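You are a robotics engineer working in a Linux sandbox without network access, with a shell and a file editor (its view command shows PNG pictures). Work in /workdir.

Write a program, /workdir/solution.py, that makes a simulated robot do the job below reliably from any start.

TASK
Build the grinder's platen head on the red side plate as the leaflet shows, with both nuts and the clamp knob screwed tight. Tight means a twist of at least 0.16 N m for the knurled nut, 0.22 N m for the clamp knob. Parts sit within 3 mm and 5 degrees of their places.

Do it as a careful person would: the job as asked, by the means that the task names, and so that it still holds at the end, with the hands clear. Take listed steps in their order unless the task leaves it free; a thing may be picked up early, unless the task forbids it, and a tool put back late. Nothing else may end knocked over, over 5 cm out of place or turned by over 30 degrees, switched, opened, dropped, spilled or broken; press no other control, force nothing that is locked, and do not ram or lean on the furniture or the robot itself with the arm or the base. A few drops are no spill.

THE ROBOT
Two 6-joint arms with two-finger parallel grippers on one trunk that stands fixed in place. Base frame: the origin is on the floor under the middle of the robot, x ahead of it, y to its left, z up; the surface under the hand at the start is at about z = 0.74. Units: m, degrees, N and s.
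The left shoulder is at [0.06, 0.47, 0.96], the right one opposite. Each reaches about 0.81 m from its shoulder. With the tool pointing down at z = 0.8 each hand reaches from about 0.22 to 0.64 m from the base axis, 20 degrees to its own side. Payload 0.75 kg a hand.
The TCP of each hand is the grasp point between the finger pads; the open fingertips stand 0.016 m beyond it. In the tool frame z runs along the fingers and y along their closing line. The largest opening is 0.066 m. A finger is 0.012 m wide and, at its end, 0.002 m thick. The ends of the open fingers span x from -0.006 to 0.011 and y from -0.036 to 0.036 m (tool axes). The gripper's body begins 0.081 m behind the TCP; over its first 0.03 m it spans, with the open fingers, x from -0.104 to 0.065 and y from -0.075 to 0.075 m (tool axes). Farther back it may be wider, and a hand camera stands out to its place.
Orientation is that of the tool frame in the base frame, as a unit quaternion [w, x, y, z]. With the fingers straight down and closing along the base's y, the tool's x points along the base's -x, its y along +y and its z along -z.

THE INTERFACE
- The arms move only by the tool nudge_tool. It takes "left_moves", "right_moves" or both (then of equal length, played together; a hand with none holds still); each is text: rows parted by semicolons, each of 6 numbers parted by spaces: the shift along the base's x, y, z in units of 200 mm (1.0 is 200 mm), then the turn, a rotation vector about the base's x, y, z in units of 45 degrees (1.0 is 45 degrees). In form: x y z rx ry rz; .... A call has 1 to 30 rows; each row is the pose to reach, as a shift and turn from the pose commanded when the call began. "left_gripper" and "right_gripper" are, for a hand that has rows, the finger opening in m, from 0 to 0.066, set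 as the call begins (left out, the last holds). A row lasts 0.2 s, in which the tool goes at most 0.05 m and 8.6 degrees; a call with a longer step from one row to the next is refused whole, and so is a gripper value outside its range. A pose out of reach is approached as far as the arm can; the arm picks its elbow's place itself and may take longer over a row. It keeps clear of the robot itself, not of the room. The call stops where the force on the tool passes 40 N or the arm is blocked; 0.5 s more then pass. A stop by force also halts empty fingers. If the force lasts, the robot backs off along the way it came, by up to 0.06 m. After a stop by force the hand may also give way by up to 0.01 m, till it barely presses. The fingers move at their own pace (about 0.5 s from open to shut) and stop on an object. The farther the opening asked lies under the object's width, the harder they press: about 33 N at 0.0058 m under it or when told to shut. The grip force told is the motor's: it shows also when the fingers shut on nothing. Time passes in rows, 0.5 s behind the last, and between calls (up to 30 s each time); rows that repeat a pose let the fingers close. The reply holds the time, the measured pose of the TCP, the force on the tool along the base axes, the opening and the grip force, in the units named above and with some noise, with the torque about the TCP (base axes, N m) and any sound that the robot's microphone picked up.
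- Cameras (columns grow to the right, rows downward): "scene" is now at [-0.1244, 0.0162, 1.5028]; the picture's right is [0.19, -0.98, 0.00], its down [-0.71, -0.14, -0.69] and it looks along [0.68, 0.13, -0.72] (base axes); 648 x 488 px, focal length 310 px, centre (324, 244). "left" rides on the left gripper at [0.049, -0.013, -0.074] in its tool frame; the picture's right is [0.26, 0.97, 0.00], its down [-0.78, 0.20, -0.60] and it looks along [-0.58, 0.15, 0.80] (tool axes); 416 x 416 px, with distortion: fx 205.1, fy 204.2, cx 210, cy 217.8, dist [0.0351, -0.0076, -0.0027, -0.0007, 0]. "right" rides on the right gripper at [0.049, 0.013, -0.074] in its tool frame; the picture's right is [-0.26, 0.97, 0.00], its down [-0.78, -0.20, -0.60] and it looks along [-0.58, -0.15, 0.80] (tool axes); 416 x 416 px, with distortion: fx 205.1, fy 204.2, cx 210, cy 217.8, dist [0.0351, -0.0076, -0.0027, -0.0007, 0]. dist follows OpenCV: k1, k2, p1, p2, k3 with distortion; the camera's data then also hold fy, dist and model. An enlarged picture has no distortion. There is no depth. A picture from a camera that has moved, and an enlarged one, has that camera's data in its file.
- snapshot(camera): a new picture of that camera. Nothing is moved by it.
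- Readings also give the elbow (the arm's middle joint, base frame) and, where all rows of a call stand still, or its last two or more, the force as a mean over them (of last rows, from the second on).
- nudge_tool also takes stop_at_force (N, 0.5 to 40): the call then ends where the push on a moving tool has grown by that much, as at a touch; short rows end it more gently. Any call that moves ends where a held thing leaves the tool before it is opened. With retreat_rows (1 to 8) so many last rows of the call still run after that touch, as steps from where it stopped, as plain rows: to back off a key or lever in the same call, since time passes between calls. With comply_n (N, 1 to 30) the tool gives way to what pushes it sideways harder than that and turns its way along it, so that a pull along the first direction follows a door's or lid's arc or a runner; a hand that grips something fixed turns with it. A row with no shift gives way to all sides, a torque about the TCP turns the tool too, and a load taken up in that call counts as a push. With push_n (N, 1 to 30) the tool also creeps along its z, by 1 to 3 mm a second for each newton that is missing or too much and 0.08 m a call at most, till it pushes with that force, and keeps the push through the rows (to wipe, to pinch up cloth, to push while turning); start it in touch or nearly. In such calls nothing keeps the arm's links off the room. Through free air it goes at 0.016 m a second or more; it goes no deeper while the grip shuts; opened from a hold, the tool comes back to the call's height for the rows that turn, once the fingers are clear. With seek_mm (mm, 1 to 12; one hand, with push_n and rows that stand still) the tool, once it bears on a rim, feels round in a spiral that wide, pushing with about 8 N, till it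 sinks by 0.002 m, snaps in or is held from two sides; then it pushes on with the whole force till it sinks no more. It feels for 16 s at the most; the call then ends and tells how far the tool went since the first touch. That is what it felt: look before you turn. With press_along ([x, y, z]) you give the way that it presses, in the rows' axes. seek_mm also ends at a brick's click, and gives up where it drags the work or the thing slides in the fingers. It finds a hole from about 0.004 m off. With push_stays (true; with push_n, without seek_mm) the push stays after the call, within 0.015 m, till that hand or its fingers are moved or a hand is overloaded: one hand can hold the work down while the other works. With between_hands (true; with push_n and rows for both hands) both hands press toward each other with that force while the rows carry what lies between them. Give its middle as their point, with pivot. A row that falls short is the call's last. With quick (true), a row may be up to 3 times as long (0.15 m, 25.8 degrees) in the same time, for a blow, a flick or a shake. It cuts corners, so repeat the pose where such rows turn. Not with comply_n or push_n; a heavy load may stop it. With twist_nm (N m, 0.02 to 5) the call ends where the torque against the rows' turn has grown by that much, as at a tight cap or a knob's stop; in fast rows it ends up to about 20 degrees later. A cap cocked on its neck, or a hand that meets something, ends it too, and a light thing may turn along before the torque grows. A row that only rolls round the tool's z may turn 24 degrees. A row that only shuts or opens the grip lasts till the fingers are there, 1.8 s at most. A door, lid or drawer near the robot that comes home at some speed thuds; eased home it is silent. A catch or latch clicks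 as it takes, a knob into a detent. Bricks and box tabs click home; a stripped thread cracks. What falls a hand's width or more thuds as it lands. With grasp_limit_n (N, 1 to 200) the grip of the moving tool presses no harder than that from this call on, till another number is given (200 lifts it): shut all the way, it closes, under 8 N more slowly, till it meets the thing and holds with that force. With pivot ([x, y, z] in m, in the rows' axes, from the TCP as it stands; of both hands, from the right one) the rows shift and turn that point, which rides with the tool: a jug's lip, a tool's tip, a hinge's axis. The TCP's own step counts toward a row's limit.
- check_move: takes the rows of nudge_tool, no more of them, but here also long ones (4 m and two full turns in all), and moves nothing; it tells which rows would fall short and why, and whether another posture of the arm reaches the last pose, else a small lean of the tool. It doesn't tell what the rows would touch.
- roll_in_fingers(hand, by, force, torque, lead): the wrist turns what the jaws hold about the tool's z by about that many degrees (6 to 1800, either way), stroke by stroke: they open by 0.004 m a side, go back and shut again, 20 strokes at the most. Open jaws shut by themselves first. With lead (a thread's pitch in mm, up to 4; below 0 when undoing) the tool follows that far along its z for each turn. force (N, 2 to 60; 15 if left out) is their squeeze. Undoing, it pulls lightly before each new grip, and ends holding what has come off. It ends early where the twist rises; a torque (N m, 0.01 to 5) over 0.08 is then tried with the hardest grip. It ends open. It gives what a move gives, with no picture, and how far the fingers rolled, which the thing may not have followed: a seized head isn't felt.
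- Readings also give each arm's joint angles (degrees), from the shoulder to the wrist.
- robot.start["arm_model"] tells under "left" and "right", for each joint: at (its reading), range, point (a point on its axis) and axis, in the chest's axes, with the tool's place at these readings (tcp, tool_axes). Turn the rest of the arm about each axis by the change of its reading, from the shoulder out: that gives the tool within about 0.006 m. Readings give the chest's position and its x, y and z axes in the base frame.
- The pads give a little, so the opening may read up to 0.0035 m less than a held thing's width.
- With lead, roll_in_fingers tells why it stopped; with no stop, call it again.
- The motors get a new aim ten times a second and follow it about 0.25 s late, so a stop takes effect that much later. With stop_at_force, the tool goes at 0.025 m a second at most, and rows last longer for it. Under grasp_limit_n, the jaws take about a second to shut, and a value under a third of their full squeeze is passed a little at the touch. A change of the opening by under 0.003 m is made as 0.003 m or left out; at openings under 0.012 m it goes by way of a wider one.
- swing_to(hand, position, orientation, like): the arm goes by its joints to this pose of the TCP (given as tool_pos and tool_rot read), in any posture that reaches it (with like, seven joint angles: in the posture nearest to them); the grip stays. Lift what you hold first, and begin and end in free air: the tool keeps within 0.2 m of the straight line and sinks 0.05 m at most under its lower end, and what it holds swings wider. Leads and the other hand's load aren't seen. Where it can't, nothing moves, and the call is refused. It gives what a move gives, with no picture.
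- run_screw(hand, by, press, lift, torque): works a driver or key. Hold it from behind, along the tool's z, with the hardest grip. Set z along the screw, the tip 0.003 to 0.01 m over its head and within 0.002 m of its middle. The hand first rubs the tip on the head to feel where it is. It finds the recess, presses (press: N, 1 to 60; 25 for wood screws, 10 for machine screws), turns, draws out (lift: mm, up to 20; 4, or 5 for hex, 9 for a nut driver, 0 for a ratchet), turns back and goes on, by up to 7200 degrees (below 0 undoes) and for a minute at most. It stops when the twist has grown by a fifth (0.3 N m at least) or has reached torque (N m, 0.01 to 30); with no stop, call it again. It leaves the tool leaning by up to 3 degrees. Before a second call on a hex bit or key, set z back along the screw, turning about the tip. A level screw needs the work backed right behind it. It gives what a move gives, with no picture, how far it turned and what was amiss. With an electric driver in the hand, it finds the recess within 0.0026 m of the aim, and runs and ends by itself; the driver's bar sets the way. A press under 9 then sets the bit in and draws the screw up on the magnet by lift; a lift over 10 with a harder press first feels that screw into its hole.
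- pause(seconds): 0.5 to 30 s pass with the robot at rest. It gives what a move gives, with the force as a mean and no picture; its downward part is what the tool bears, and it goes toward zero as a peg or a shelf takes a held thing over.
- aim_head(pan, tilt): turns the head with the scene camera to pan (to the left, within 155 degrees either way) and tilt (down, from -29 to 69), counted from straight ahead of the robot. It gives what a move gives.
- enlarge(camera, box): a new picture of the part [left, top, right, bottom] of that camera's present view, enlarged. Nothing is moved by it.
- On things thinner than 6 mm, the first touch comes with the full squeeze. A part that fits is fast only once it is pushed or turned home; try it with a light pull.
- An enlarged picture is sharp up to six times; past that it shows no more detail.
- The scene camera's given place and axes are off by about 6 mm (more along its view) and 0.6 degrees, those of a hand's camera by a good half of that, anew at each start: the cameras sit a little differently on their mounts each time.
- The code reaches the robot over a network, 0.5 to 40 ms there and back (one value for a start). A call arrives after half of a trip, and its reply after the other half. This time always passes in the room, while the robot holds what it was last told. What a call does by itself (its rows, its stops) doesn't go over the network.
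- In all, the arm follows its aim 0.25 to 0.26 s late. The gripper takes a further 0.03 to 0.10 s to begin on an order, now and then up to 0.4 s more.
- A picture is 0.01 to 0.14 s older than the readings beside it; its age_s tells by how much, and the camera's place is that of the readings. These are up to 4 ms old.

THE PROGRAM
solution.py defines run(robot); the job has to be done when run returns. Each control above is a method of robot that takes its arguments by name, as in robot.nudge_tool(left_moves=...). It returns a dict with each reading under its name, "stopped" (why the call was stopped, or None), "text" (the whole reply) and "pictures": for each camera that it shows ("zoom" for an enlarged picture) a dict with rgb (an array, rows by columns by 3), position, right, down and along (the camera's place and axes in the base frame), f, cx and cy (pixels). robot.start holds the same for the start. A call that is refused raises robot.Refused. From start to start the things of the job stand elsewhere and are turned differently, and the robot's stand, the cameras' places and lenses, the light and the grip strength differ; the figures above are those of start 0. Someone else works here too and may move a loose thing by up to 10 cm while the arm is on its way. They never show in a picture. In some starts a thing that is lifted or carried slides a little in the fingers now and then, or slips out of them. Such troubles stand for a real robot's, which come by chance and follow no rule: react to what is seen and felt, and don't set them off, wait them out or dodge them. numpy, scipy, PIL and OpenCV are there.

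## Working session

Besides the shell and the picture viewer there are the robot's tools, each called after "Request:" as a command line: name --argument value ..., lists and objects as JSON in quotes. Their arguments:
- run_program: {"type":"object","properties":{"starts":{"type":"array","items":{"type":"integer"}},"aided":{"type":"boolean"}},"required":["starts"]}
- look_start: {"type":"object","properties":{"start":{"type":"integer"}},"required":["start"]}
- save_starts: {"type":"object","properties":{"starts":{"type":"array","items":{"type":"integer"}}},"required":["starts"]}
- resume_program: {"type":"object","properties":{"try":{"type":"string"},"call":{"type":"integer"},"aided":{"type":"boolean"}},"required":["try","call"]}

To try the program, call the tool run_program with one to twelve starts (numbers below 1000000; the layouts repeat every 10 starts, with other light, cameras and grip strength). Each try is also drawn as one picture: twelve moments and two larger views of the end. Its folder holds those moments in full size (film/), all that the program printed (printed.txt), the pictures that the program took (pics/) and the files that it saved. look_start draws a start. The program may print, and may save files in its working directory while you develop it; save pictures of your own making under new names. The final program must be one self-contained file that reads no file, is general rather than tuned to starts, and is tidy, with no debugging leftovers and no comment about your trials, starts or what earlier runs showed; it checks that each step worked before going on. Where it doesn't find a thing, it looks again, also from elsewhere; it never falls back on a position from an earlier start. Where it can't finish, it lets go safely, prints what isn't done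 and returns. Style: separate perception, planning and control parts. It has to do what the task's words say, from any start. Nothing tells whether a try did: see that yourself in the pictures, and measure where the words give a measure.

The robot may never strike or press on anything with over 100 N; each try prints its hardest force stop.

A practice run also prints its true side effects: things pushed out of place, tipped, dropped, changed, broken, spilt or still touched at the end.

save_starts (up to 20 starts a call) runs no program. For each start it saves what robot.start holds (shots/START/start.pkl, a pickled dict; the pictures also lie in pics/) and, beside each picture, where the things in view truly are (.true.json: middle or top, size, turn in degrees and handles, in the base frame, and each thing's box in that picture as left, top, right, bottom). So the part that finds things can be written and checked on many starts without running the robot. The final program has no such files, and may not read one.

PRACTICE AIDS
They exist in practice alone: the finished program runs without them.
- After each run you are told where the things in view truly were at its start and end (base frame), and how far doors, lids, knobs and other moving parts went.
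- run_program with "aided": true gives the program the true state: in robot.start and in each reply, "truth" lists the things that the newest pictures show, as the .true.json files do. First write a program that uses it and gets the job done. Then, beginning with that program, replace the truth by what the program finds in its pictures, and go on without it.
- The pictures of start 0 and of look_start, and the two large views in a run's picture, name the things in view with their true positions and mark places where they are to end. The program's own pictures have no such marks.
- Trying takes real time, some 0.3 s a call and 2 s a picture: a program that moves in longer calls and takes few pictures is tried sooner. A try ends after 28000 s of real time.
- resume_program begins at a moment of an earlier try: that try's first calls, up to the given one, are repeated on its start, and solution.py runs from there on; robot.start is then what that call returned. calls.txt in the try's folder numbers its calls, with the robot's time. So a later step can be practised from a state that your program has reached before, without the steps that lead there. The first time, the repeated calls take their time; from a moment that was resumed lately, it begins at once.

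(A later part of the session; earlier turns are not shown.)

```bash
cd /workdir && cat src/10_geometry.py src/20_shapes.py
```

```text
"""Builds the platen head of a belt grinder with two arms.

The parts are, in order: geometry, the shapes of the things, the arm model, perception,
planning, control and the job. Lengths are in metres, and poses are 4x4 matrices in the base
frame. A hand's pose is that of the point midway between its fingertips.
"""
from collections import namedtuple
from dataclasses import dataclass, field
from operator import itemgetter
import pickle, time  #DBG

import cv2
import numpy as np
from scipy.spatial import ConvexHull
from scipy.spatial.transform import Rotation

MM = 0.001
DEG = np.pi / 180
UP = np.array([0.0, 0.0, 1.0])
first = itemgetter(0)


class Trouble(Exception):
    """A step did not work."""


# ======================================================================================
# Geometry
# ======================================================================================

def frame(position=(0, 0, 0), rotation=None):
    pose = np.eye(4)
    pose[:3, 3] = position
    if rotation is not None:
        pose[:3, :3] = rotation
    return pose


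def inverse(pose):
    return frame(-pose[:3, :3].T @ pose[:3, 3], pose[:3, :3].T)


def apply(pose, points):
    return points @ pose[:3, :3].T + pose[:3, 3]


def twist(x):
    """The pose with the shift x[:3] and the rotation vector x[3:]."""
    return frame(x[:3], Rotation.from_rotvec(x[3:]).as_matrix())


def untwist(pose):
    return np.r_[pose[:3, 3], Rotation.from_matrix(pose[:3, :3]).as_rotvec()]


def turn(axis, angle):
    """The pose that is turned about the axis with this index."""
    i, j = (axis + 1) % 3, (axis + 2) % 3
    pose = np.eye(4)
    pose[i, i] = pose[j, j] = np.cos(angle)
    pose[j, i] = np.sin(angle)
    pose[i, j] = -pose[j, i]
    return pose


def raised(pose, height):
    return frame(UP * height) @ pose


def difference(a, b):
    """The shift and the turn, in base axes, that lead from pose b to pose a."""
    return np.r_[a[:3, 3] - b[:3, 3], Rotation.from_matrix(a[:3, :3] @ b[:3, :3].T).as_rotvec()]


def displaced(pose, x):
    """The pose shifted by x[:3] and turned about its own origin by x[3:], in base axes."""
    return frame(pose[:3, 3] + x[:3], Rotation.from_rotvec(x[3:]).as_matrix() @ pose[:3, :3])


def between(a, b, step, angle):
    """Evenly spaced poses after a, up to and including b."""
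    x = difference(b, a)
    count = int(np.ceil(max(np.linalg.norm(x[:3]) / step, np.linalg.norm(x[3:]) / angle, 1)))
    return [displaced(a, x * k / count) for k in range(1, count + 1)]


def heading(pose):
    return np.arctan2(pose[1, 0], pose[0, 0])


def lean(pose):
    return np.arccos(np.clip(pose[2, 2], -1, 1))


def upright(pose):
    return frame(pose[:3, 3]) @ turn(2, heading(pose))


def wrapped(angle):
    return (angle + np.pi) % (2 * np.pi) - np.pi


def apart(a, b):
    """The level distance of two points."""
    return np.linalg.norm(np.asarray(a)[..., :2] - np.asarray(b)[..., :2], axis=-1)


def grid(*axes):
    return np.stack(np.meshgrid(*axes, indexing="ij"), -1).reshape(-1, len(axes))


def span(half, step):
    count = int(round(half / step))
    return np.arange(-count, count + 1) * step


def lathe(profile, centre=(0, 0), sides=48):
    """Points on the circles (radius, height) about an upright axis; given in mm."""
    angles = np.arange(sides) * 2 * np.pi / sides
    circle = np.c_[np.cos(angles), np.sin(angles)]
    return MM * np.vstack([np.c_[circle * r + centre, np.full(sides, z)] for r, z in profile])


def drum(radius, chamfer, height, foot=0):
    top = foot + height
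    return lathe([(radius - chamfer, foot), (radius, foot + chamfer),
                  (radius, top - chamfer), (radius - chamfer, top)])


def block(xs, ys, zs):
    """The points of a lattice; given in mm."""
    return MM * grid(xs, ys, zs)
# ======================================================================================
# Shapes of the things
# ======================================================================================

TABLE = 0.74
BOARD_TOP = TABLE + 14 * MM
PEG_SEAT = TABLE + 17 * MM
PEG_TOP = TABLE + 30 * MM
PLATE_TOP = TABLE + 56 * MM
AXLE_TOP = 85.2 * MM
STUD_TOP = 20.5 * MM
AXLES = {"left": MM * np.array([0, 90, 0]), "right": MM * np.array([0, -90, 0])}
STUD = MM * np.array([14, 0, 0])
PLATEN_FOOT = 8 * MM
PLATEN_FACE = -36.35 * MM

# How the colour changes from outside an outline to its inside.
REDDER = np.array([1.0, -1.0, 0.0])
BLUER = np.array([-1.0, 0.0, 1.0])
YELLOWER = np.array([0.0, 1.0, -1.0])
DARKER = np.full(3, -0.5)
EITHER = np.zeros(3)


def solid(points):
    """The face planes of the convex body round these points."""
    return np.unique(ConvexHull(points).equations.round(6), axis=0)


def post(radius, foot, top, centre=(0, 0)):
    return solid(lathe([(radius, foot), (radius, top)], centre, 24))


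class Shape:
    """Convex features (points, colour change) that show as outlines, and convex solids.

    Knurls and lobes make the true outline stray from the features by up to rough.
    """

    def __init__(self, features=(), solids=(), rough=0.0):
        self.features, self.solids, self.rough = list(features), list(solids), rough

    def __add__(self, other):
        return Shape(self.features + other.features, self.solids + other.solids)

    def at(self, pose):
        back = inverse(pose)
        return Shape([(apply(pose, points), cue) for points, cue in self.features],
                     [planes @ back for planes in self.solids])


def plate_shape():
    corners = np.array([[-26.64, -117.8], [25.81, -117.8], [85.03, -39.77],
                        [85.03, 39.77], [25.81, 117.8], [-26.64, 117.8]])
    sides = corners - np.roll(corners, 1, 0)
    normals = sides[:, ::-1] * [1, -1] / np.linalg.norm(sides, axis=1, keepdims=True)
    rim, edge = [], []
    for corner, a, b in zip(corners, normals, np.roll(normals, -1, 0)):
        centre = corner - 15.7 * (a + b) / (1 + a @ b)
        angles = np.arctan2(a[1], a[0]) + np.arccos(a @ b) * np.linspace(0, 1, 8)
        arc = np.c_[np.cos(angles), np.sin(angles)]
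        rim += [np.c_[centre + radius * arc, [z] * 8]
                for radius, z in ((14.86, 0), (15.7, -0.84), (15.7, -9.71), (14.86, -10.55))]
        edge += [np.c_[centre + 15.2 * arc[[0, 2, 5, 7]], [z] * 4] for z in (0, -10.55)]
    shape = Shape([(MM * np.vstack(rim), REDDER)], [solid(MM * np.vstack(edge))])
    for side in (1, -1):
        axle, pin = (0, 90 * side), (14, 25 * side)
        shape += Shape([(lathe([(5.9, 0), (5.9, 71.5)], axle), EITHER),
                        (lathe([(5, 72.5), (5, 83.1), (2.9, 85.2)], axle), EITHER),
                        (lathe([(3.7, 0), (3.7, 9.85), (2.5, 11.05)], pin), -REDDER)],
                       [post(5.9, 0.6, 71.3, axle), post(5, 69, 84, axle)])
    shape += Shape([(lathe([(4.05, 0), (4.05, 18.4), (1.9, 20.5)], (14, 0)), -REDDER)]
                   + [(lathe([(4.3, 0), (3, 1)], (x, 0)), -REDDER) for x in (52.3, 72.35)],
                   [post(4, 0.6, 19, (14, 0)), solid(block((95, 185), (-30, 30), (-56, 8)))])
    return shape


def platen_shape():
    face = np.vstack([block((-38.6, -34.1), (-58, 58), (0, 63.3)),
                      block((-39.3, -33.4), (-57.3, 57.3), (0, 63.3)),
                      block((-38.6, -34.1), (-57.3, 57.3), (0, 64))])
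    foot = block((-33.4, 17.7), (-37, 37), (0, 8))
    holes = [(lathe([(4.2, 8)], (0, y)), DARKER) for y in (-25, 0, 25)]
    return Shape([(face, EITHER), (foot, EITHER)] + holes, [solid(face), solid(foot)], 0.1 * MM)


def hand_shape(opening):
    """The fingers, in the frame of their tips."""
    solids = []
    for side in (1, -1):
        inner = opening / 2 / MM
        finger = np.vstack([block((-5, 5), (inner, inner + 1.6), (0,)),
                            block((-27.3, 18), (inner + 6.2, inner + 30), (-65,))])
        root = block((-30, 30), (inner + 4, inner + 30), (-100, -55))
        solids += [solid(finger * [1, side, 1]), solid(root * [1, side, 1])]
    return Shape([], solids)


def fingertip_shape(opening):
    """The outlines of the fingers' ends; a collar hides where the model is cut off."""
    shape = Shape()
    for side in (1, -1):
        inner = opening / 2 / MM
        finger = np.vstack([block((-4.95,), (inner, inner + 1.6), (-0.26,)),
                            block((4.95,), (inner, inner + 1.6), (0,)),
                            block((-15.2, 10.95), (inner + 2.86, inner + 14.87), (-30,))])
        collar = block((-17, 13), (inner + 1, inner + 17), (-32, -26))
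        shape += Shape([(finger * [1, side, 1], DARKER)], [solid(collar * [1, side, 1])])
    return shape


def hand_points(opening):
    """Points on the underside of the whole gripper, in the frame of the fingertips."""
    inner = opening / 2 / MM
    finger = np.vstack([block(np.linspace(-5 - 0.343 * up, 5 + 0.2 * up, 3 + up // 20),
                              inner + np.linspace(0.095 * up, 1.6 + 0.44 * up, 2 + up // 30), (-up,))
                        for up in range(0, 71, 7)])
    return np.vstack([finger, finger * [1, -1, 1],
                      block(span(30, 10), span(75, 10), (-97,)),
                      block(np.arange(36, 67, 10), span(30, 10), (-84,)),
                      block(np.arange(-112, -30, 10), span(30, 10), (-106,))])


@dataclass(eq=False)
class Kind:
    """A kind of part. Its frame has its origin in the middle of its underside."""
    name: str
    radius: float
    height: float
    shape: Shape
    skin: np.ndarray            # points all over its surface
    colour: str
    coloured: np.ndarray        # points that show the colour when seen from above
    plain: np.ndarray           # points that do not
    mass: float = 0.0           # in kg, where it is enough to weigh an arm down

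    @property
    def middle(self):
        return UP * self.height / 2


def ring(name, radius, height, body, circles, colour, coloured, plain, rough=0.1):
    """A round part that is the same either way up; the circles (radius, cue) are on both ends."""
    faces = [(lathe([(size, z)]), cue) for size, cue in circles for z in (0, height)]
    skin = lathe([(radius, z) for z in np.linspace(0, height, 2 + height // 15)], sides=16)
    return Kind(name, radius * MM, height * MM, Shape([body] + faces, [post(radius, 0, height)], rough * MM),
                skin, colour, lathe(coloured, sides=8), lathe(plain, sides=8))


def wheel(name, cue, colour):
    return ring(name, 25.4, 48, (drum(25.18, 1.15, 48), cue), [(20.48, -cue)],
                colour, [(22.8, 48)], [(18.3, 48)])


PLATE = plate_shape()
SPACER = ring("spacer", 10, 12, (drum(9.93, 0.39, 12), DARKER), [],
              "black", [(8, 12)], [(19, 6)])
BEARING = ring("bearing", 16, 10, (drum(15.86, 0.56, 10), EITHER), [(13.45, REDDER), (9.38, -REDDER)],
               "red", [(11.3, 10)], [(7, 10), (15.3, 10)])
SLEEVE = ring("sleeve", 9, 36, (drum(8.88, 0.12, 36), YELLOWER), [(6.7, DARKER)],
              "brass", [(5, 8), (5, 18), (7.6, 36)], [(16, 36)], 0.15)
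BLACK_WHEEL = wheel("black wheel", DARKER, "black")
BLUE_WHEEL = wheel("blue wheel", BLUER, "blue")
WASHER = ring("washer", 12, 5, (drum(11.95, 0.44, 5), REDDER), [],
              "orange", [(9.3, 5)], [(18, 3)])
NUT = ring("nut", 15, 14, (drum(14.4, 1, 14), EITHER), [(13.84, EITHER), (6.19, EITHER)],
           "steel", [(10, 14)], [(24, 7)], 0.15)
KNOB = Kind("clamp knob", 17 * MM, 77 * MM,
            Shape([(lathe([(16.35, 61), (16.35, 74), (13.85, 77)]), DARKER),
                   (lathe([(8, 0), (8, 62)]), EITHER)],
                  [post(16.4, 60.5, 75), post(8, 0, 62)], 0.25 * MM),
            lathe([(8, 0), (8, 20), (8, 40), (17, 61), (17, 77)], sides=16),
            "black", lathe([(5, 77), (12, 75)], sides=8), lathe([(27, 70)], sides=8))
PLATEN = Kind("platen", 70 * MM, 64 * MM, platen_shape(),
              np.vstack([block((-39.3, -33.4), span(58, 5.8), (0, 32, 64)),
                         block(np.linspace(-33.4, 17.7, 7), span(37, 7.4), (0,))]),
              "grey", block((-37,), (-52, -26, 0, 26, 52), (10, 32, 56)),
              np.vstack([block((-37,), (-68, 68), (10, 32, 56)),
                         block((-44,), (-40, 0, 40), (-8,))]), 0.55)
STOCK = {SPACER: 2, BEARING: 4, SLEEVE: 2, BLACK_WHEEL: 1, BLUE_WHEEL: 1,
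         WASHER: 2, NUT: 2, PLATEN: 1, KNOB: 1}
BOARDS = ((SPACER, BEARING, WASHER, KNOB), (SLEEVE, NUT))       # the parts that stand on pegs


@dataclass(eq=False)
class Thing:
    kind: Kind
    pose: np.ndarray
    state: str = "loose"        # or "fitted", or "lost": then the pose is where it was last

    @property
    def place(self):
        return self.pose[:3, 3]

    @property
    def middle(self):
        return apply(self.pose, self.kind.middle)

    @property
    def skin(self):
        return apply(self.pose, self.kind.skin)

    @property
    def solids(self):
        return self.kind.shape.at(self.pose).solids


@dataclass
class Bench:
    """What is known of the plate, the peg boards and the parts."""
    plate: np.ndarray
    things: list = field(default_factory=list)
    boards: list = field(default_factory=list)      # the solids of the boards
    pegs: list = field(default_factory=list)        # the solids of their pegs
    free_spots: np.ndarray = None       # rows of x, y and the radius of bare table round them

    def having(self, state, kind=None):
        return [thing for thing in self.things if thing.state == state and kind in (None, thing.kind)]

    def add_boards(self):
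        """Notes the boards and pegs, from the parts that stand on them."""
        for kinds in BOARDS:
            pegs = [thing.place[:2] / MM for thing in self.having("loose") if thing.kind in kinds]
            if pegs:
                rim = [lathe([(33, TABLE / MM), (33, BOARD_TOP / MM)], peg, 8) for peg in pegs]
                self.boards.append(solid(np.vstack(rim)))
                self.pegs += [post(5, BOARD_TOP / MM, PEG_TOP / MM, peg) for peg in pegs]

    def fixture(self):
        """The plate with the parts that are on it, in the plate's frame."""
        return sum((thing.kind.shape.at(inverse(self.plate) @ thing.pose)
                    for thing in self.having("fitted")), PLATE)

    def solids(self, without=None):
        """The plate and the parts."""
        return PLATE.at(self.plate).solids + [planes for thing in self.things for planes in thing.solids
                                              if thing is not without and thing.state != "lost"]

    def obstacles(self, without=None):
        return self.solids(without) + self.boards + self.pegs

    def ground(self, places):
        """The height of what a part would lie on at each of these places."""
        heights = np.full(len(places), TABLE)
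        for planes in self.fixture().at(self.plate).solids + self.boards:
            lid = planes[np.argmax(planes[:, 2])]
            walls = planes[np.abs(planes[:, 2]) < 0.1]
            inside = (places[:, :2] @ walls[:, :2].T - lid[3] * walls[:, 2] + walls[:, 3] < 0).all(1)
            heights = np.where(inside, np.maximum(heights, -lid[3]), heights)
        return heights
```

```bash
cd /workdir && cat src/30_arm_model.py src/40_perception.py
```

```text
# ======================================================================================
# Arm model
# ======================================================================================

UPPER_ARM = np.array([0.05955, 0, 0.3])
FOREARM = 0.3
WRIST_TO_TCP = 0.1997
TCP_TO_TIPS = frame((1.8 * MM, 0, 16 * MM))
ELBOW_STRAIGHT = np.arctan2(UPPER_ARM[0], UPPER_ARM[2])
LINKS = np.array([[0, 0, 0], [0, 0, 0], UPPER_ARM, [0, 0, 0.2], [0, 0, 0.1], [0, 0, 0.1047]])
LINK_MASSES = np.array([0, 0.8, 0.32, 0.41, 0.12, 0.75])
LINK_CENTRES = np.array([[0, 0, 0], [0.01, 0, 0.21], [0, 0, 0.105],
                         [0, 0, 0.05], [0, 0, 0.045], [-0.012, 0, 0]])
JOINT_AXES = (2, 1, 1, 2, 1, 2)
JOINT_LOW = np.array([-175, -104, 2, -175, -105, -175]) * DEG
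JOINT_HIGH = np.array([175, 70, 178, 175, 126, 175]) * DEG


def reserve(joints):
    """The angle that is left before a joint's end or before the arm is too nearly straight."""
    return min(joints[2] - ELBOW_STRAIGHT - 15 * DEG,
               3 * min((joints - JOINT_LOW).min(), (JOINT_HIGH - joints).min()) - 3 * DEG)


class Kinematics:
    """An arm as drawn: six joint angles give the pose of its TCP."""

    def __init__(self, side):
        sign = -1 if side == "left" else 1
        self.shoulder = np.array([0.06, -0.47 * sign, 0.96])
        self.signs = np.array([sign, 1, 1, sign, 1, sign])

    def links(self, joints):
        pose, poses = frame(self.shoulder), []
        for link, axis, angle in zip(LINKS, JOINT_AXES, joints * self.signs):
            pose = pose @ frame(link) @ turn(axis, angle)
            poses.append(pose)
        return poses

    def tool(self, joints):
        return self.links(joints)[-1] @ frame((0, 0, WRIST_TO_TCP - LINKS[5, 2]))

    def joints(self, tool):
        """The elbow-up angles for a pose; beyond reach, those of the stretched arm."""
        wrist = tool[:3, 3] - WRIST_TO_TCP * tool[:3, 2] - self.shoulder
        upper = np.linalg.norm(UPPER_ARM)
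        bend = np.arccos(np.clip(
            (wrist @ wrist - upper ** 2 - FOREARM ** 2) / (2 * upper * FOREARM), -1, 1))
        swing = np.arctan2(wrist[1], wrist[0])
        lift = (np.arctan2(np.hypot(*wrist[:2]), wrist[2]) - ELBOW_STRAIGHT
                - np.arctan2(FOREARM * np.sin(bend), upper + FOREARM * np.cos(bend)))
        elbow = bend + ELBOW_STRAIGHT
        rest = (turn(2, swing) @ turn(1, lift + elbow)).T[:3, :3] @ tool[:3, :3]
        return self.signs * [swing, lift, elbow, np.arctan2(rest[1, 2], rest[0, 2]),
                             np.arccos(np.clip(rest[2, 2], -1, 1)),
                             np.arctan2(rest[2, 1], -rest[2, 0])]

    def axes(self, links):
        return np.array([link[:3, axis] for link, axis in zip(links, JOINT_AXES)]) * self.signs[:, None]

    def jacobian(self, joints):
        links = self.links(joints)
        axes, origins = self.axes(links), np.array([link[:3, 3] for link in links])
        return np.c_[np.cross(axes, self.tool(joints)[:3, 3] - origins), axes].T

    def weight_torques(self, joints):
        links = self.links(joints)
        centres = np.array([apply(link, centre) for link, centre in zip(links, LINK_CENTRES)])
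        levers = [LINK_MASSES[k:] @ (centres[k:] - links[k][:3, 3]) for k in range(6)]
        return (self.axes(links) * np.cross(levers, -9.81 * UP)).sum(1)


class Calibration:
    """Where an arm's camera and fingertips truly are, learned from sightings of the plate.

    The unknowns are the joints' zero errors, their give under the arm's weight, a shift
    of the shoulder and the camera's error on its mount.
    """
    SPREAD = np.r_[[2 * DEG] * 6, np.array([0.001, 0.1, 0.1, 0.3, 0.5, 0.001]) * DEG,
                   [8 * MM] * 3, [1.5 * MM] * 3, [0.4 * DEG] * 3]
    SCATTER = np.diag(np.r_[[0.8 * MM] * 3, [0.2 * DEG] * 3] ** 2)

    def __init__(self, kinematics, mount):
        self.kinematics = kinematics
        self.mount = mount
        self.errors = np.zeros(len(self.SPREAD))
        self.sightings = []

    @property
    def tips_in_camera(self):
        return inverse(self.mount) @ TCP_TO_TIPS

    def camera(self, joints, errors=None, torques=None):
        errors = self.errors if errors is None else errors
        torques = self.kinematics.weight_torques(joints) if torques is None else torques
        tool = self.kinematics.tool(joints + errors[:6] + errors[6:12] * torques)
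        return frame(errors[12:15]) @ tool @ self.mount @ twist(errors[15:])

    def tips(self, joints):
        return self.camera(joints) @ self.tips_in_camera

    def joints(self, tips):
        """The joint readings at which the fingertips have this pose."""
        errors = self.errors
        true = self.kinematics.joints(
            frame(-errors[12:15]) @ tips @ inverse(self.mount @ twist(errors[15:]) @ self.tips_in_camera))
        return true - errors[:6] - errors[6:12] * self.kinematics.weight_torques(true - errors[:6])

    def learn(self, joints, seen, plate, information):
        """Takes in that the camera saw the plate at the pose seen, in the camera's frame."""
        covariance = np.linalg.inv(information + np.eye(6)) + self.SCATTER
        self.sightings.append((joints, self.kinematics.weight_torques(joints), seen,
                               np.linalg.cholesky(np.linalg.inv(covariance)).T))

        def misfit(errors):
            return np.concatenate([errors / self.SPREAD] + [
                weight @ difference(self.camera(angles, errors, torques) @ sight, plate)
                for angles, torques, sight, weight in self.sightings])

        for _ in range(3 if len(self.sightings) < 8 else 1):
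            now = misfit(self.errors)
            slopes = np.stack([misfit(self.errors + nudge) - now
                               for nudge in np.diag(self.SPREAD * 1e-3)], 1) * 1e3
            self.errors = self.errors - self.SPREAD * np.linalg.lstsq(slopes, now, rcond=None)[0]
# ======================================================================================
# Perception
# ======================================================================================

TABLE_GREY = 170

Samples = namedtuple("Samples", "points normals cues")
Fit = namedtuple("Fit", "pose quality count information")


class View:
    """An undistorted picture, its camera's pose and the solids that may hide things in it."""

    def __init__(self, picture, gains=1.0):
        self.rgb = picture["rgb"]  #DBG
        self.image = cv2.GaussianBlur((picture["rgb"] * gains).astype(np.float32), (0, 0), 0.8)
        left, _, right = np.linalg.svd(
            np.column_stack([picture["right"], picture["down"], picture["along"]]))
        self.eye = frame(picture["position"], left @ right)
        self.focal = picture["f"]
        self.centre = np.array([picture["cx"], picture["cy"]]) - 0.5
        self.size = np.array(self.image.shape[1::-1])
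        self.screens = []
        self.cache = {}

    def project(self, points):
        """The pixels of points that are given in the camera's frame."""
        return points[..., :2] / np.maximum(points[..., 2:], MM) * self.focal + self.centre

    def pixels(self, points):
        return self.project(apply(inverse(self.eye), points))

    def shows(self, pixels, margin=3):
        return ((pixels > margin) & (pixels < self.size - 1 - margin)).all(-1)

    def on_level(self, pixels, height):
        """Where the rays through these pixels meet a level plane."""
        flat = (np.asarray(pixels, float) - self.centre) / self.focal
        rays = np.concatenate([flat, np.ones_like(flat[..., :1])], -1) @ self.eye[:3, :3].T
        return self.eye[:3, 3] + rays * (height - self.eye[2, 3]) / np.minimum(rays[..., 2:], -0.05)

    def colour(self, name):
        if name not in self.cache:
            self.cache[name] = colour_map(self.image, name)
        return self.cache[name]

    def blurred(self, blur):
        if blur not in self.cache:
            self.cache[blur] = cv2.GaussianBlur(self.image, (0, 0), blur)
        return self.cache[blur]


def sample(image, pixels):
    """The image's values at a 2-D array of pixels."""
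    pixels = pixels.astype(np.float32)
    return np.concatenate([cv2.remap(image, pixels[k:k + 30000], None, cv2.INTER_LINEAR,
                                     borderMode=cv2.BORDER_REPLICATE)
                           for k in range(0, len(pixels), 30000)])


def ramp(value, low, high):
    return np.clip((value - low) / (high - low), 0, 1)


def white_balance(view):
    """The gains of the three colours that make the table a fixed grey."""
    pixels = view.pixels(grid(np.arange(0.25, 0.8, 0.01), span(0.6, 0.01), (TABLE,)))
    colours = sample(view.image, pixels[view.shows(pixels)][None])[0]
    colours = colours[np.argsort(colours[:, 2])]
    return TABLE_GREY / colours[int(0.6 * len(colours)):int(0.85 * len(colours))].mean(0)


def colour_map(image, name):
    """How surely each pixel has the named colour, from 0 to 1."""
    red, green, blue = np.moveaxis(image, -1, 0)
    light, top = image.mean(-1) / TABLE_GREY, image.max(-1) + 10
    warmth = (red - blue) / top
    hue = (green - blue) / np.maximum(red - blue, 1)        # from 0 for red to 1 for yellow
    maps = {
        "red": lambda: ramp(warmth, 0.35, 0.6) * ramp(hue, 0.35, 0.26),
        "orange": lambda: ramp(warmth, 0.45, 0.6) * ramp(np.abs(hue - 0.4), 0.15, 0.08),
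        "brass": lambda: ramp(warmth, 0.45, 0.62) * ramp(hue, 0.48, 0.56),
        "blue": lambda: ramp(warmth, -0.2, -0.5),
        "black": lambda: ramp(light, 0.42, 0.28) * ramp(np.abs(warmth), 0.5, 0.35),
        "steel": lambda: ramp(np.abs(warmth), 0.28, 0.17) * ramp(light, 0.3, 0.45),
        "grey": lambda: ramp(np.abs(warmth), 0.25, 0.15) * ramp(light, 0.86, 0.72),
    }
    return maps[name]().astype(np.float32)


def hidden(eye, points, solids, margin):
    """Which points lie behind or inside one of the solids, each grown by the margin."""
    result = np.zeros(len(points), bool)
    for planes in solids:
        outside = planes[:, :3] @ eye + planes[:, 3] - margin
        nearing = -(points - eye) @ planes[:, :3].T
        crossing = outside / np.where(np.abs(nearing) < 1e-12, 1e-12, nearing)
        enter = np.where(nearing > -1e-12, crossing, 0).max(1)
        leave = np.where(nearing > -1e-12, 1, crossing).min(1)
        result |= np.maximum(enter, 0) < np.minimum(leave, 1)
    return result


def outline(view, points, spacing):
    """Evenly spaced points, with their normals, on the outline of points in the camera's frame."""
    points = points[points[:, 2] > 10 * MM]
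    if len(points) < 3:
        return np.zeros((0, 3)), np.zeros((0, 2))
    hull = cv2.convexHull(view.project(points).astype(np.float32), returnPoints=False)[:, 0]
    heads, tails = points[hull], points[np.roll(hull, -1)]
    sides = view.project(tails) - view.project(heads)
    lengths = np.linalg.norm(sides, axis=1)
    ends = np.r_[0, np.cumsum(lengths)]
    along = np.arange(spacing / 2, min(ends[-1], 2e4), spacing)
    k = np.searchsorted(ends, along) - 1
    share = ((along - ends[k]) / lengths[k])[:, None]
    share = share * heads[k, 2:] / (share * heads[k, 2:] + (1 - share) * tails[k, 2:])
    return heads[k] * (1 - share) + tails[k] * share, sides[k, ::-1] * [1, -1] / lengths[k, None]


def visible_edges(view, shape, pose, spacing=4):
    """The outline points of a shape, in its own frame, that the view should show."""
    seen = inverse(view.eye) @ pose
    parts = [outline(view, apply(seen, points), spacing) for points, _ in shape.features]
    cues = np.vstack([np.tile(cue, (len(part[0]), 1))
                      for part, (_, cue) in zip(parts, shape.features)])
    points, normals = (np.vstack(column) for column in zip(*parts))
    keep = view.shows(view.project(points))
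    points, normals, cues = apply(inverse(seen), points[keep]), normals[keep], cues[keep]
    keep = ~hidden(inverse(seen)[:3, 3], points, shape.solids, -0.4 * MM)
    keep &= ~hidden(view.eye[:3, 3], apply(pose, points), view.screens, 1 * MM)
    return Samples(points[keep], normals[keep], cues[keep])


def contrast(change, cues):
    """How well a colour change, taken outward over an edge, agrees with the expected one."""
    return np.where(cues.any(-1), -(change * cues).sum(-1), 0.8 * np.linalg.norm(change, axis=-1))


def edge_support(view, pixels, edges, blur):
    """For each row of pixels, how well the picture has the edges there, from 0 to 1."""
    image, step = view.blurred(blur), edges.normals * blur
    change = sample(image, pixels + step) - sample(image, pixels - step)
    strength = np.maximum(contrast(change, edges.cues), 0)
    return (strength / (strength + 16)).mean(-1)


def edge_offsets(view, pixels, edges, reach):
    """How far out along its normal each edge is found within reach, and how surely."""
    steps = np.arange(-reach - 1, reach + 1.01, 0.5)
    lines = pixels[:, None] + steps[:, None] * edges.normals[:, None]
    across = (edges.normals[:, ::-1] * [1, -1])[:, None]
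    profile = sum(sample(view.image, lines + k * across) for k in (-1.2, 0, 1.2)) / 3
    strength = contrast(profile[:, 2:] - profile[:, :-2], edges.cues[:, None])
    before, middle, after = strength[:, :-2], strength[:, 1:-1], strength[:, 2:]
    peaks = middle * ((middle >= before) & (middle > after))
    steps = steps[2:-2]
    best = np.argmax(peaks * np.exp(-0.5 * (steps / (0.7 * reach)) ** 2), 1)
    at = np.arange(len(best)), best
    bend = np.minimum(before[at] - 2 * middle[at] + after[at], -1e-6)
    offsets = steps[best] + np.clip(0.25 * (before[at] - after[at]) / bend, -0.5, 0.5)
    return offsets, ramp(peaks[at], 2, 10)


def refine(views, shape, pose, spread, reaches, prior=None):
    """Fits a shape's pose to the edges in the views.

    The spread tells how far it may shift and turn, in base axes, from the prior pose.
    """
    prior = pose if prior is None else prior
    stiffness = 1 / np.maximum(spread, 1e-7) ** 2
    stray = shape.rough * views[0].focal / np.linalg.norm(pose[:3, 3] - views[0].eye[:3, 3])
    for reach in np.add(reaches, stray):
        rows = []
        for view in views:
            edges = visible_edges(view, shape, pose)
            if len(edges.points) < 4:
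                continue
            points = apply(pose, edges.points)
            pixels = view.pixels(points)
            pull = np.stack([((view.pixels(points + nudge) - pixels) * edges.normals).sum(1) / 1e-6
                             for nudge in np.eye(3) * 1e-6], 1)
            rows.append((np.c_[pull, np.cross(points - pose[:3, 3], pull)],
                         *edge_offsets(view, pixels, edges, reach)))
        if not rows:
            return Fit(pose, 0.0, 0, np.zeros((6, 6)))
        slopes, offsets, sureness = (np.concatenate(column) for column in zip(*rows))
        drift, step = difference(pose, prior), np.zeros(6)
        for _ in range(6):
            weights = sureness / (1 + ((offsets - slopes @ step) / (0.3 * reach)) ** 2) / 4
            information = slopes.T @ (slopes * weights[:, None])
            step = np.linalg.solve(information + np.diag(stiffness),
                                   slopes.T @ (weights * offsets) - stiffness * drift)
        pose = displaced(pose, step)
    agreeing = (np.abs(offsets - slopes @ step) < 1.2 + stray) & (sureness > 0.2)
    return Fit(pose, agreeing.mean(), agreeing.sum(), information)


def sweep(view, shape, pose, moves, blur):
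    """The pose, after one of these small shifts and turns, that has the best edge support."""
    edges = visible_edges(view, shape, pose, 6)
    if len(edges.points) < 4:
        return pose
    edges = Samples(*(column[::len(column) // 150 + 1] for column in edges))
    arms = edges.points @ pose[:3, :3].T
    turns = Rotation.from_rotvec(moves[:, 3:]).as_matrix()
    points = arms @ turns.transpose(0, 2, 1) + (pose[:3, 3] + moves[:, :3])[:, None]
    return displaced(pose, moves[np.argmax(edge_support(view, view.pixels(points), edges, blur))])


def shifts(xs=(0,), ys=(0,), zs=(0,), yaws=(0,)):
    return grid(xs, ys, zs, (0,), (0,), yaws)


def freedom(level, vertical, tilt=0.0, yaw=0.0):
    return np.array([level, level, vertical, tilt, tilt, yaw])


def colour_match(view, kind, pose, places):
    """How well a part, turned as in pose, would explain the colours at each of these places."""
    colours = view.colour(kind.colour)
    inner, outer = (view.pixels(places[:, None] + points @ pose[:3, :3].T)
                    for points in (kind.coloured, kind.plain))
    match = sample(colours, inner).mean(1) - sample(colours, outer).mean(1)
    return match * view.shows(inner).all(1)


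def spot_plate(view):
    """The rough place of the red plate: the largest red patch."""
    count, _, stats, middles = cv2.connectedComponentsWithStats(
        (view.colour("red") > 0.6).astype(np.uint8))
    for k in 1 + np.argsort(-stats[1:count, cv2.CC_STAT_AREA])[:3]:
        place = view.on_level(middles[k], PLATE_TOP)
        distance = np.linalg.norm(place - view.eye[:3, 3])
        if 0.006 < stats[k, cv2.CC_STAT_AREA] * (distance / view.focal) ** 2 < 0.04:
            yield place


def fit_plate(view, place):
    """The plate's pose in a close view from the scene camera, given its rough place."""
    fits = []
    for yaw in span(40 * DEG, 20 * DEG):
        pose = frame(place) @ turn(2, yaw) @ frame((-20 * MM, 0, 0))
        moves = shifts(span(18 * MM, 3 * MM), span(12 * MM, 3 * MM), yaws=span(9 * DEG, 3 * DEG))
        pose = sweep(view, Shape(PLATE.features[:1]), pose, moves, 3)
        fits.append(refine([view], PLATE, pose, freedom(20 * MM, 8 * MM, 0.6 * DEG, 0.1),
                           (10, 8, 6, 4, 3, 2)))
    return max(fits, key=lambda fit: fit.quality)


def fit_part(views, kind, pose, slack, spread):
    """Fits a part that lies within slack, sideways, of the given pose."""
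    view = views[0]
    pixel = np.linalg.norm(pose[:3, 3] - view.eye[:3, 3]) / view.focal
    step = max(slack / 12, 1.5 * pixel)
    yaws = span(12 * DEG, 3 * DEG) if kind is PLATEN else (0,)
    blur = max(step / pixel * 0.6, 1.2)
    start = sweep(view, kind.shape, pose, shifts(span(slack, step), span(slack, step), yaws=yaws), blur)
    return refine(views, kind.shape, start, spread, (2 * blur + 2, blur + 2, 2.5, 2))


def fit_on_pin(view, kind, seat, reach):
    """Fits a part that may be anywhere on its pin, up to reach above its seat."""
    near = span(3 * MM, 1.5 * MM)
    start = sweep(view, kind.shape, raised(seat, reach / 2), shifts(near, near, span(reach / 2, 1 * MM)), 2)
    return max((refine([view], kind.shape, pose, freedom(2 * MM, 4 * MM, 3 * DEG), (6, 4, 2.5, 2))
                for pose in (seat, start)), key=lambda fit: fit.quality)


def colour_peaks(view, kind, level, count):
    """The poses on a level where the colours suit a part best."""
    corners = view.on_level(grid((0, view.size[0]), (0, view.size[1])), level)
    low = np.maximum(corners.min(0), (0.2, -0.65, 0))
    high = np.minimum(corners.max(0), (0.85, 0.65, 1))
    step = 4 * MM if kind is PLATEN else 1.5 * MM
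    places = grid(np.arange(low[0], high[0], step), np.arange(low[1], high[1], step), (level,))
    places = places[view.shows(view.pixels(places), -40)]
    if not len(places):
        return
    turns = [turn(2, yaw) for yaw in (span(72 * DEG, 8 * DEG) if kind is PLATEN else (0,))]
    matches = np.array([colour_match(view, kind, pose, places) for pose in turns])
    for _ in range(count):
        k, best = np.unravel_index(matches.argmax(), matches.shape)
        if matches[k, best] < 0.15:
            return
        yield frame(places[best]) @ turns[k], matches[k, best]
        matches[:, apart(places, places[best]) < kind.radius + 6 * MM] = 0


def fit_fingertips(view, opening):
    """The fingertips' true pose in a view whose camera is given in the frame of the tips."""
    shape, near = fingertip_shape(opening), span(9 * MM, 1.5 * MM)
    start = sweep(view, shape, np.eye(4), shifts(near, near, near), 3)
    return refine([view], shape, start, freedom(5 * MM, 5 * MM), (8, 5, 3, 2))


def fit_fixture(views, shape, pose, slack):
    """The apparent pose of the plate and what is on it, seen by a camera off by about slack."""
    view, start = views[0], pose
    blur = 1.0
    if slack > 3 * MM:
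        near = span(slack, slack / 9)
        blur = max(1.5, 0.07 * slack * view.focal / np.linalg.norm(pose[:3, 3] - view.eye[:3, 3]))
        start = sweep(view, shape, pose, shifts(near, near, span(slack / 2, slack / 4),
                                                span(3 * slack, 1.5 * slack)), blur)
    spread = freedom(slack, slack, 2 * slack, 2 * slack)
    reaches = (3 * blur + 3, 2 * blur + 3, blur + 3, 3, 2, 2)
    return refine(views, shape, start, spread, reaches, pose)


Sighting = namedtuple("Sighting", "kind pose score view")


def levels_of(kind):
    return (PEG_SEAT,) if any(kind in kinds for kinds in BOARDS) else (TABLE,)


def sight_parts(view, kind, count):
    """Where in a view parts of a kind seem to be, with a score from 0 to 1."""
    for level in levels_of(kind):
        for pose, match in colour_peaks(view, kind, level, count):
            spread = freedom(4 * MM, 1 * MM, 0, 0.1 if kind is PLATEN else 0)
            fit = fit_part([view], kind, pose, 4 * MM, spread)
            if fit.count > 12:
                yield Sighting(kind, fit.pose, match * fit.quality, view)


def overlap(a, b):
    """Whether two sightings claim the same pixels."""
    for one, other in ((a, b), (b, a)):
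        probes = apply(one.pose, one.kind.coloured)
        solids = other.kind.shape.at(other.pose).solids
        if hidden(one.view.eye[:3, 3], probes, solids, 0).mean() > 0.6:
            return True
    return False


def find_parts(views, wanted):
    """The most convincing sightings, no more of a kind than wanted tells."""
    sightings = [sighting for kind, count in wanted.items() if count for view in views
                 for sighting in sight_parts(view, kind, 2 * STOCK[kind] + 4)]
    found = []
    for sighting in sorted(sightings, key=lambda sighting: -sighting.score):
        room = wanted[sighting.kind] - sum(other.kind is sighting.kind for other in found)
        if room and sighting.score > 0.4 and not any(overlap(sighting, other) for other in found):
            found.append(sighting)
    return found


def bare_table(view, places):
    """For each place, the radius within which the table is bare."""
    radii = np.arange(0, 101, 5)
    discs = places[:, None] + lathe([(radius, 0) for radius in radii], sides=32)
    shades = np.log(sample(view.image, view.pixels(discs)) + 6)
    shades -= np.median(shades.reshape(-1, 3), axis=0)
    bare = (np.abs(shades.mean(-1)) < 0.3) & (np.ptp(shades, axis=-1) < 0.16)
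    rings = bare.reshape(len(places), len(radii), 32).sum(-1) >= 31
    return np.cumprod(rings, axis=1).sum(1) * 5 * MM - 5 * MM
```

```bash
cd /workdir && cat src/50_planning.py src/60_control.py
```

```text
# ======================================================================================
# Planning
# ======================================================================================

WIDEST = 0.066
HOVER = 16 * MM
CRUISE = TABLE + 105 * MM       # above every loose part
LONGEST_STROKE = 150 * DEG

# The pitch of a thread, how far a part runs down it and the twist that makes the part tight.
Thread = namedtuple("Thread", "pitch travel torque")
THREADS = {NUT: Thread(1.5 * MM, 9 * MM, 0.16), KNOB: Thread(1.25 * MM, 7.5 * MM, 0.22)}

# How high above a part's underside the fingertips hold it.
HOLDS = {SPACER: 3.5 * MM, BEARING: 2.5 * MM, SLEEVE: 20 * MM, BLACK_WHEEL: 26 * MM,
         BLUE_WHEEL: 26 * MM, WASHER: 0, NUT: 2.5 * MM, KNOB: 63 * MM, PLATEN: 42 * MM}

# A goal for a part: its pose there, how far above that it starts onto its pin, and its thread.
Seat = namedtuple("Seat", "pose entry thread")

# How a hand carries a part: the part's poses at both ends; the hand's pose in the part's frame
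# as the fingers shut and as they hold it; their opening; the angle of one stroke of screwing.
Carry = namedtuple("Carry", "cost side source goal approach grasp opening stroke")


def assembly_steps(plate):
    """The leaflet's steps in their order, as (kind, where, seat)."""
    def seat(kind, where, height, pin):
        return Seat(plate @ frame(where + UP * height), pin - height, THREADS.get(kind))

    wheels = {"left": BLACK_WHEEL, "right": BLUE_WHEEL}
    steps = []
    for kind, height in ((SPACER, 0), (BEARING, 12), (SLEEVE, 22), (None, 16),
                         (BEARING, 58), (WASHER, 68), (NUT, 73.5)):
        for side, axle in AXLES.items():
            part = kind or wheels[side]
            steps.append((part, "on the %s axle" % side, seat(part, axle, height * MM, AXLE_TOP)))
    return steps + [(PLATEN, "on its pins", seat(PLATEN, STUD, 0, STUD_TOP)),
                    (KNOB, "on the stud", seat(KNOB, STUD, PLATEN_FOOT, STUD_TOP))]


def grip_width(kind):
    return 6 * MM if kind is PLATEN else 2 * kind.radius


def hand_pose(position, azimuth, tilt):
    """Fingers down, the camera looking toward the azimuth, the tips leaning that way by tilt."""
    return frame(position) @ turn(2, azimuth) @ turn(1, np.pi - tilt)


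def bearing_to(calibration, place):
    """The azimuth of a place as seen from an arm's shoulder."""
    x, y, _ = place - calibration.kinematics.shoulder
    return np.arctan2(y, x)


def clearances(points, solids):
    """How far the points stay beside or above each solid."""
    return np.array([(points @ planes[:, :3].T + planes[:, 3])[:, planes[:, 2] > -0.5].max(1).min()
                     for planes in solids])


class Planner:
    """Finds the least awkward way for one arm to carry one part to a seat."""

    def __init__(self, side, calibration, bench, thing):
        self.side, self.calibration, self.thing = side, calibration, thing
        self.solids = bench.solids(thing)
        self.opening = min(max(grip_width(thing.kind) + 14 * MM, 32 * MM), WIDEST)
        self.points = hand_points(self.opening)

    def cost(self, pose, rise, ease):
        """How awkward a hand pose is, with the way up from it; ease is the reserve to aim at."""
        spare = min(reserve(self.calibration.joints(raised(pose, height))) for height in (0, rise))
        if spare < 4 * DEG:
            return np.inf
        body = apply(pose, self.points)
        gaps = np.r_[clearances(body, self.solids), body[body[:, 2] > pose[2, 3] + 0.01, 2].min() - TABLE]
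        crowding = (np.maximum(10 * MM - gaps, 0) / (2 * MM)) ** 2
        overhang = max(body[:, 0].max() - max(pose[0, 3] + 0.04, 0.62), 0)
        return crowding.sum() + (max(ease - spare, 0) / (6 * DEG)) ** 2 + (overhang / 0.025) ** 2

    def take_cost(self, pose):
        return self.cost(pose, self.thing.kind.height - HOLDS[self.thing.kind] + 2 * HOVER, 22 * DEG)

    def put_cost(self, pose, seat):
        return self.cost(pose, seat.entry + HOVER, (36 if seat.entry else 22) * DEG)

    def headings(self, place):
        """A round part's frames at a place, from clockwise round, each with a cost for its turn."""
        return [(frame(place) @ turn(2, bearing_to(self.calibration, place) + aside),
                 (aside / (60 * DEG)) ** 2) for aside in span(120 * DEG, 10 * DEG)]

    def best_goal(self, grasp, seat):
        """The cost, the pose and the stroke for a round part at its seat."""
        headings = self.headings(seat.pose[:3, 3])
        costs = np.array([self.put_cost(pose @ grasp, seat) + extra for pose, extra in headings])
        counts = range(4, int(round(LONGEST_STROKE / (10 * DEG))) + 1) if seat.thread else (0,)
        cost, last, count = min((costs[k - count:k + 1].max() + (count and (20 / count) ** 2), k, count)
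                                for count in counts for k in range(count, len(costs)))
        return cost, headings[last][0], count * 10 * DEG

    def ring_plans(self, seat):
        kind, best = self.thing.kind, np.inf
        pad = min((kind.height - HOLDS[kind]) / 2, 6 * MM)
        for tilt in np.array([0, 8, 15, 22, 29, 36, -10]) * DEG:
            if (tilt / (10 * DEG)) ** 2 > best:
                continue
            grasp = hand_pose((pad * np.tan(tilt), 0, HOLDS[kind] + 4 * MM * abs(np.sin(tilt))), 0, tilt)
            take, source = min(((self.take_cost(pose @ grasp) + extra, pose)
                                for pose, extra in self.headings(self.thing.place)), key=first)
            put, goal, stroke = self.best_goal(grasp, seat)
            cost = take + put + (tilt / (10 * DEG)) ** 2
            best = min(best, cost)
            yield Carry(cost, self.side, source, goal, grasp, grasp, self.opening, stroke)

    def platen_plans(self, seat):
        """The fingers pinch the platen's face; to reach farther, they may tip it as they shut."""
        pinch, source = np.array([PLATEN_FACE, 0, HOLDS[PLATEN]]), self.thing.pose
        for azimuth, tilt in grid((90, -90), (-10, 0, 10, 20, 30, 40, 48)) * DEG:
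            grasp = hand_pose(pinch, azimuth, tilt)
            put = self.put_cost(seat.pose @ grasp, seat) + (tilt / (15 * DEG)) ** 2
            for tip in np.array([0, 7, 14, 21, 28]) * DEG:
                approach = frame(pinch) @ turn(1, -tip) @ frame(-pinch) @ grasp
                cost = put + self.take_cost(source @ approach) + (tip / (5 * DEG)) ** 2
                yield Carry(cost, self.side, source, seat.pose, approach, grasp, self.opening, 0.0)

    def plan(self, seat):
        plans = self.platen_plans if self.thing.kind is PLATEN else self.ring_plans
        return min(plans(seat), key=first)


def staging_seat(bench, thing):
    """A bare spot on the table in front of the plate, where either hand gets at a part."""
    spots = bench.free_spots
    room = spots[:, 2] - thing.kind.radius
    for other in bench.having("loose"):
        if other is not thing:
            room = np.minimum(room, apart(spots, other.place) - other.kind.radius - thing.kind.radius)
    reach = np.hypot(spots[:, 0] - 0.06, np.abs(spots[:, 1]) + 0.47)
    cost = (np.maximum(50 * MM - room, 0) / (10 * MM)) ** 2 + (np.maximum(reach - 0.53, 0) / 0.02) ** 2
    x, y, _ = spots[np.argmin(cost)]
    return Seat(frame((x, y, TABLE)), 0.0, None)


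def choose_carry(calibrations, bench, kind, seat):
    """Which part goes next, how and where to: to the seat, or first to a spot on the way."""
    if not bench.having("loose", kind):
        raise Trouble("no %s was found" % kind.name)
    options = []
    for thing in bench.having("loose", kind):
        staging = staging_seat(bench, thing)
        staged = Thing(kind, staging.pose)
        others = Bench(bench.plate, [other for other in bench.things if other is not thing])
        onward = min(Planner(side, calibration, others, staged).plan(seat).cost
                     for side, calibration in calibrations.items())
        for side, calibration in calibrations.items():
            planner = Planner(side, calibration, bench, thing)
            direct, halfway = planner.plan(seat), planner.plan(staging)
            options += [(direct.cost, thing, direct, seat),
                        (halfway.cost + onward + 25, thing, halfway, staging)]
    cost, thing, carry, goal = min(options, key=first)
    if not np.isfinite(cost):
        raise Trouble("no hand reaches the %s" % kind.name)
    return thing, carry, goal


def within_reach(calibration, pose):
    """The pose, drawn toward the shoulder as far as is needed."""
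    angle = bearing_to(calibration, pose[:3, 3])
    inward = frame(-4 * MM * np.array([np.cos(angle), np.sin(angle), 0]))
    for _ in range(40):
        if reserve(calibration.joints(pose)) > 3 * DEG:
            break
        pose = inward @ pose
    return pose


def route(calibration, solids, points, start, goal):
    """Hand poses that lead up from the start, over everything in the way and down to the goal."""
    begin, end = calibration.joints(start), calibration.joints(goal)
    count = int(max(np.linalg.norm(goal[:3, 3] - start[:3, 3]) / 0.03,
                    np.abs(end - begin).max() / (6 * DEG))) + 1
    arc = [calibration.tips(begin + (end - begin) * k / count) for k in range(count + 1)]
    hang = max(pose[2, 3] - apply(pose, points)[:, 2].min() for pose in arc)
    for floor in np.arange(CRUISE + hang, 1.08, 10 * MM):
        heights = np.maximum(np.linspace(start[2, 3], goal[2, 3], count + 1), floor)
        way = [within_reach(calibration, raised(pose, height - pose[2, 3]))
               for pose, height in zip(arc, heights)]
        steps = [pose for a, b in zip(way, way[1:]) for pose in between(a, b, 12 * MM, 6 * DEG)]
        if all(clearances(apply(pose, points), solids).min() > 12 * MM for pose in steps):
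            break
    return (between(start, way[0], 15 * MM, 5 * DEG) + way + [way[-1]]
            + between(way[-1], goal, 15 * MM, 5 * DEG))
# ======================================================================================
# Control
# ======================================================================================

# How far each joint sags and sticks: by itself, per N m of the arm's weight and per N m of a load.
SAG = np.array([[0, 0, 0, 0, 0, 0], [0, 0.145, 0.14, 0.8, 0.8, 0], [0, 0.26, 0.08, 0.3, 0.3, 0]]) * DEG
STICTION = np.array([[0.27, 0.29, 0.42, 0.05, 0.15, 0.2], [0, 0.055, 0, 0, 0, 0], [0, 0.09, 0.03, 0, 0, 0]]) * DEG
LEARNING_RATES = np.array([0.4, 0.55, 0.25, 0.12, 0.12, 0.12])


def reading_pose(reply, side):
    w, x, y, z = reply[side + "_tool_rot"]
    return frame(reply[side + "_tool_pos"], Rotation.from_quat([x, y, z, w]).as_matrix())


class Camera:
    """Takes enlarged pictures of places in the room."""

    def __init__(self, robot, name):
        self.robot, self.name = robot, name
        self.lens = View(robot.start["pictures"][name])
        self.gains = white_balance(self.lens)

    def photo(self, eye, points=None):
        """A view that holds the points, or the whole picture, for a camera that is at eye."""
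        size = self.lens.size.astype(float)
        box = np.r_[0, 0, size]
        if points is not None:
            pixels = np.clip(self.lens.project(apply(inverse(eye), points)), 0, size)
            half = size / 2 * np.clip((np.ptp(pixels, axis=0) / size).max(), 1 / 6, 1)
            middle = np.clip((pixels.min(0) + pixels.max(0)) / 2, half, size - half)
            box = np.clip(np.r_[middle - half, middle + half], 0, np.r_[size, size])
        reply = self.robot.enlarge(camera=self.name, box=box.round(1).tolist())
        return View(reply["pictures"]["zoom"], self.gains)


class Arm:
    """Moves a hand's fingertips to true poses, allowing for sag and friction in the joints."""

    def __init__(self, robot, side):
        self.robot, self.side = robot, side
        self.kinematics = Kinematics(side)
        self.camera = Camera(robot, side)
        tool = reading_pose(robot.start, side)
        self.calibration = Calibration(self.kinematics, inverse(tool) @ self.camera.lens.eye)
        self.local = np.eye(4)      # a correction that holds near the last sighting
        self.leads = np.zeros((2, 6))       # learned extra aim of each joint, going down and up
        self.burden = 0.0           # the mass that the hand bears
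        self.load = None            # the part in the hand
        self.held = None            # its pose in the frame of the fingertips
        self.take(robot.start)
        self.aim = self.joints
        self.sure = False           # whether the aim is known to be the robot's own

    def take(self, reply):
        """Takes in the readings. The tool's pose is told more finely than the joint angles."""
        rough = np.delete(reply[self.side + "_joint angles"], 2) * DEG
        weights = np.array([10.0] * 3 + [0.75] * 3)
        slopes = self.kinematics.jacobian(rough) * weights[:, None]
        miss = difference(reading_pose(reply, self.side), self.kinematics.tool(rough)) * weights
        self.joints = rough + np.linalg.solve(slopes.T @ slopes + np.eye(6), slopes.T @ miss)
        self.opening = reply[self.side + "_opening"]
        self.reply = reply

    @property
    def eye(self):
        return self.local @ self.calibration.camera(self.joints)

    @property
    def tips(self):
        return self.eye @ self.calibration.tips_in_camera

    def joints_for(self, tips):
        return self.calibration.joints(inverse(self.local) @ tips)

    def aim_for(self, joints, ways=np.zeros(6)):
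        """The aim that brings the joints to these angles, each moving its way (-1, 0 or 1)."""
        torques = np.array([np.ones(6), self.kinematics.weight_torques(joints),
                            -9.81 * self.burden * self.kinematics.jacobian(joints)[2]])
        lead = self.leads.mean(0) + ways * (self.leads[1] - self.leads[0]) / 2
        return joints - (SAG * torques).sum(0) + ways * (STICTION * np.abs(torques)).sum(0) + lead

    def swing(self, tips):
        """Goes to a pose in free air by an absolute order, after which the aim is known."""
        joints = self.aim_for(self.joints_for(tips))
        tool = self.kinematics.tool(joints)
        x, y, z, w = Rotation.from_matrix(tool[:3, :3]).as_quat().tolist()
        self.take(self.robot.swing_to(hand=self.side, position=tool[:3, 3].tolist(),
                                      orientation=[w, x, y, z],
                                      like=(np.insert(joints, 2, 0) / DEG).tolist()))
        self.sure = not self.reply["stopped"]
        self.aim = joints if self.sure else self.joints

    def send(self, aims, opening=None):
        """Plays the joint aims as rows."""
        options = {} if opening is None else {self.side + "_gripper": float(opening)}
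        path, last = [], self.aim
        for aim in aims:
            step = difference(self.kinematics.tool(aim), self.kinematics.tool(last))
            count = int(max(np.linalg.norm(step[:3]) / 0.045, np.linalg.norm(step[3:]) / (8 * DEG))) + 1
            path += [last + (aim - last) * k / count for k in range(1, count + 1)]
            last = aim
        for k in range(0, len(path), 30):
            origin = self.kinematics.tool(self.aim)
            rows = [difference(self.kinematics.tool(aim), origin) / np.repeat([0.2, 45 * DEG], 3)
                    for aim in path[k:k + 30]]
            moves = "; ".join(" ".join("%.6f" % value for value in row) for row in rows)
            self.take(self.robot.nudge_tool(**{self.side + "_moves": moves}, **options))
            self.aim = path[k:k + 30][-1]
            self.sure &= "out of reach" not in self.reply["text"]
            if self.reply["stopped"]:
                self.aim, self.sure = self.joints, False
                raise Trouble("the %s hand was stopped: %s" % (self.side, self.reply["stopped"]))

    def follow(self, poses, free=True, opening=None):
        """Moves the fingertips through the poses, one a row; free if nothing is touched."""
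        start, last, ways, aims = self.joints, self.joints, np.zeros(6), []
        for pose in poses:
            target = self.joints_for(pose)
            if reserve(target) < -2 * DEG:
                raise Trouble("a pose is out of the %s arm's reach" % self.side)
            moving = np.abs(target - last) > 0.04 * DEG
            ways, last = np.where(moving, np.sign(target - last), ways), np.where(moving, target, last)
            aims.append(self.aim_for(last, ways))
        aims += [aims[-1], aims[-1], self.aim_for(last)] if free else [aims[-1]]
        self.send(aims, opening)
        note("follow", side=self.side, start=start, q=self.joints, target=last, aim=self.aim, ways=ways, droop=self.leads.mean(0), leads=self.leads, stiction=np.abs(self.aim_for(last, ways) - self.aim_for(last)), burden=self.burden, n=len(poses), free=free, err=difference(self.tips, poses[-1]), reply=self.reply)  #DBG
        if free and self.sure:
            short = np.clip(last - self.joints, -0.5 * DEG, 0.5 * DEG) * [ways < 0, ways > 0]
            self.leads = np.clip(0.97 * self.leads + LEARNING_RATES * short, -0.6 * DEG, 0.6 * DEG)

    def line(self, pose, step=8 * MM, free=True):
        self.follow(between(self.tips, pose, step, 3 * DEG), free)

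    def settle(self, pose, level=0.9 * MM, vertical=2 * MM):
        """Goes straight to a pose in free air, and again until it is near enough."""
        for attempt in range(7):
            miss = difference(pose, self.tips)
            error = max(np.linalg.norm(miss[:2]) / level, abs(miss[2]) / vertical,
                        np.linalg.norm(miss[3:]) / (0.8 * DEG))
            if error < 1 + 0.15 * max(attempt - 2, 0):
                return True
            self.line(pose)
        self.sure = False
        return error < 3

    def grip(self, opening):
        self.send([self.aim] * 4, opening)

    def photo(self, points=None, screens=()):
        view = self.camera.photo(self.eye, points)
        view.eye = self.eye
        view.screens = hand_shape(self.opening).at(self.tips).solids + list(screens)
        return view
```

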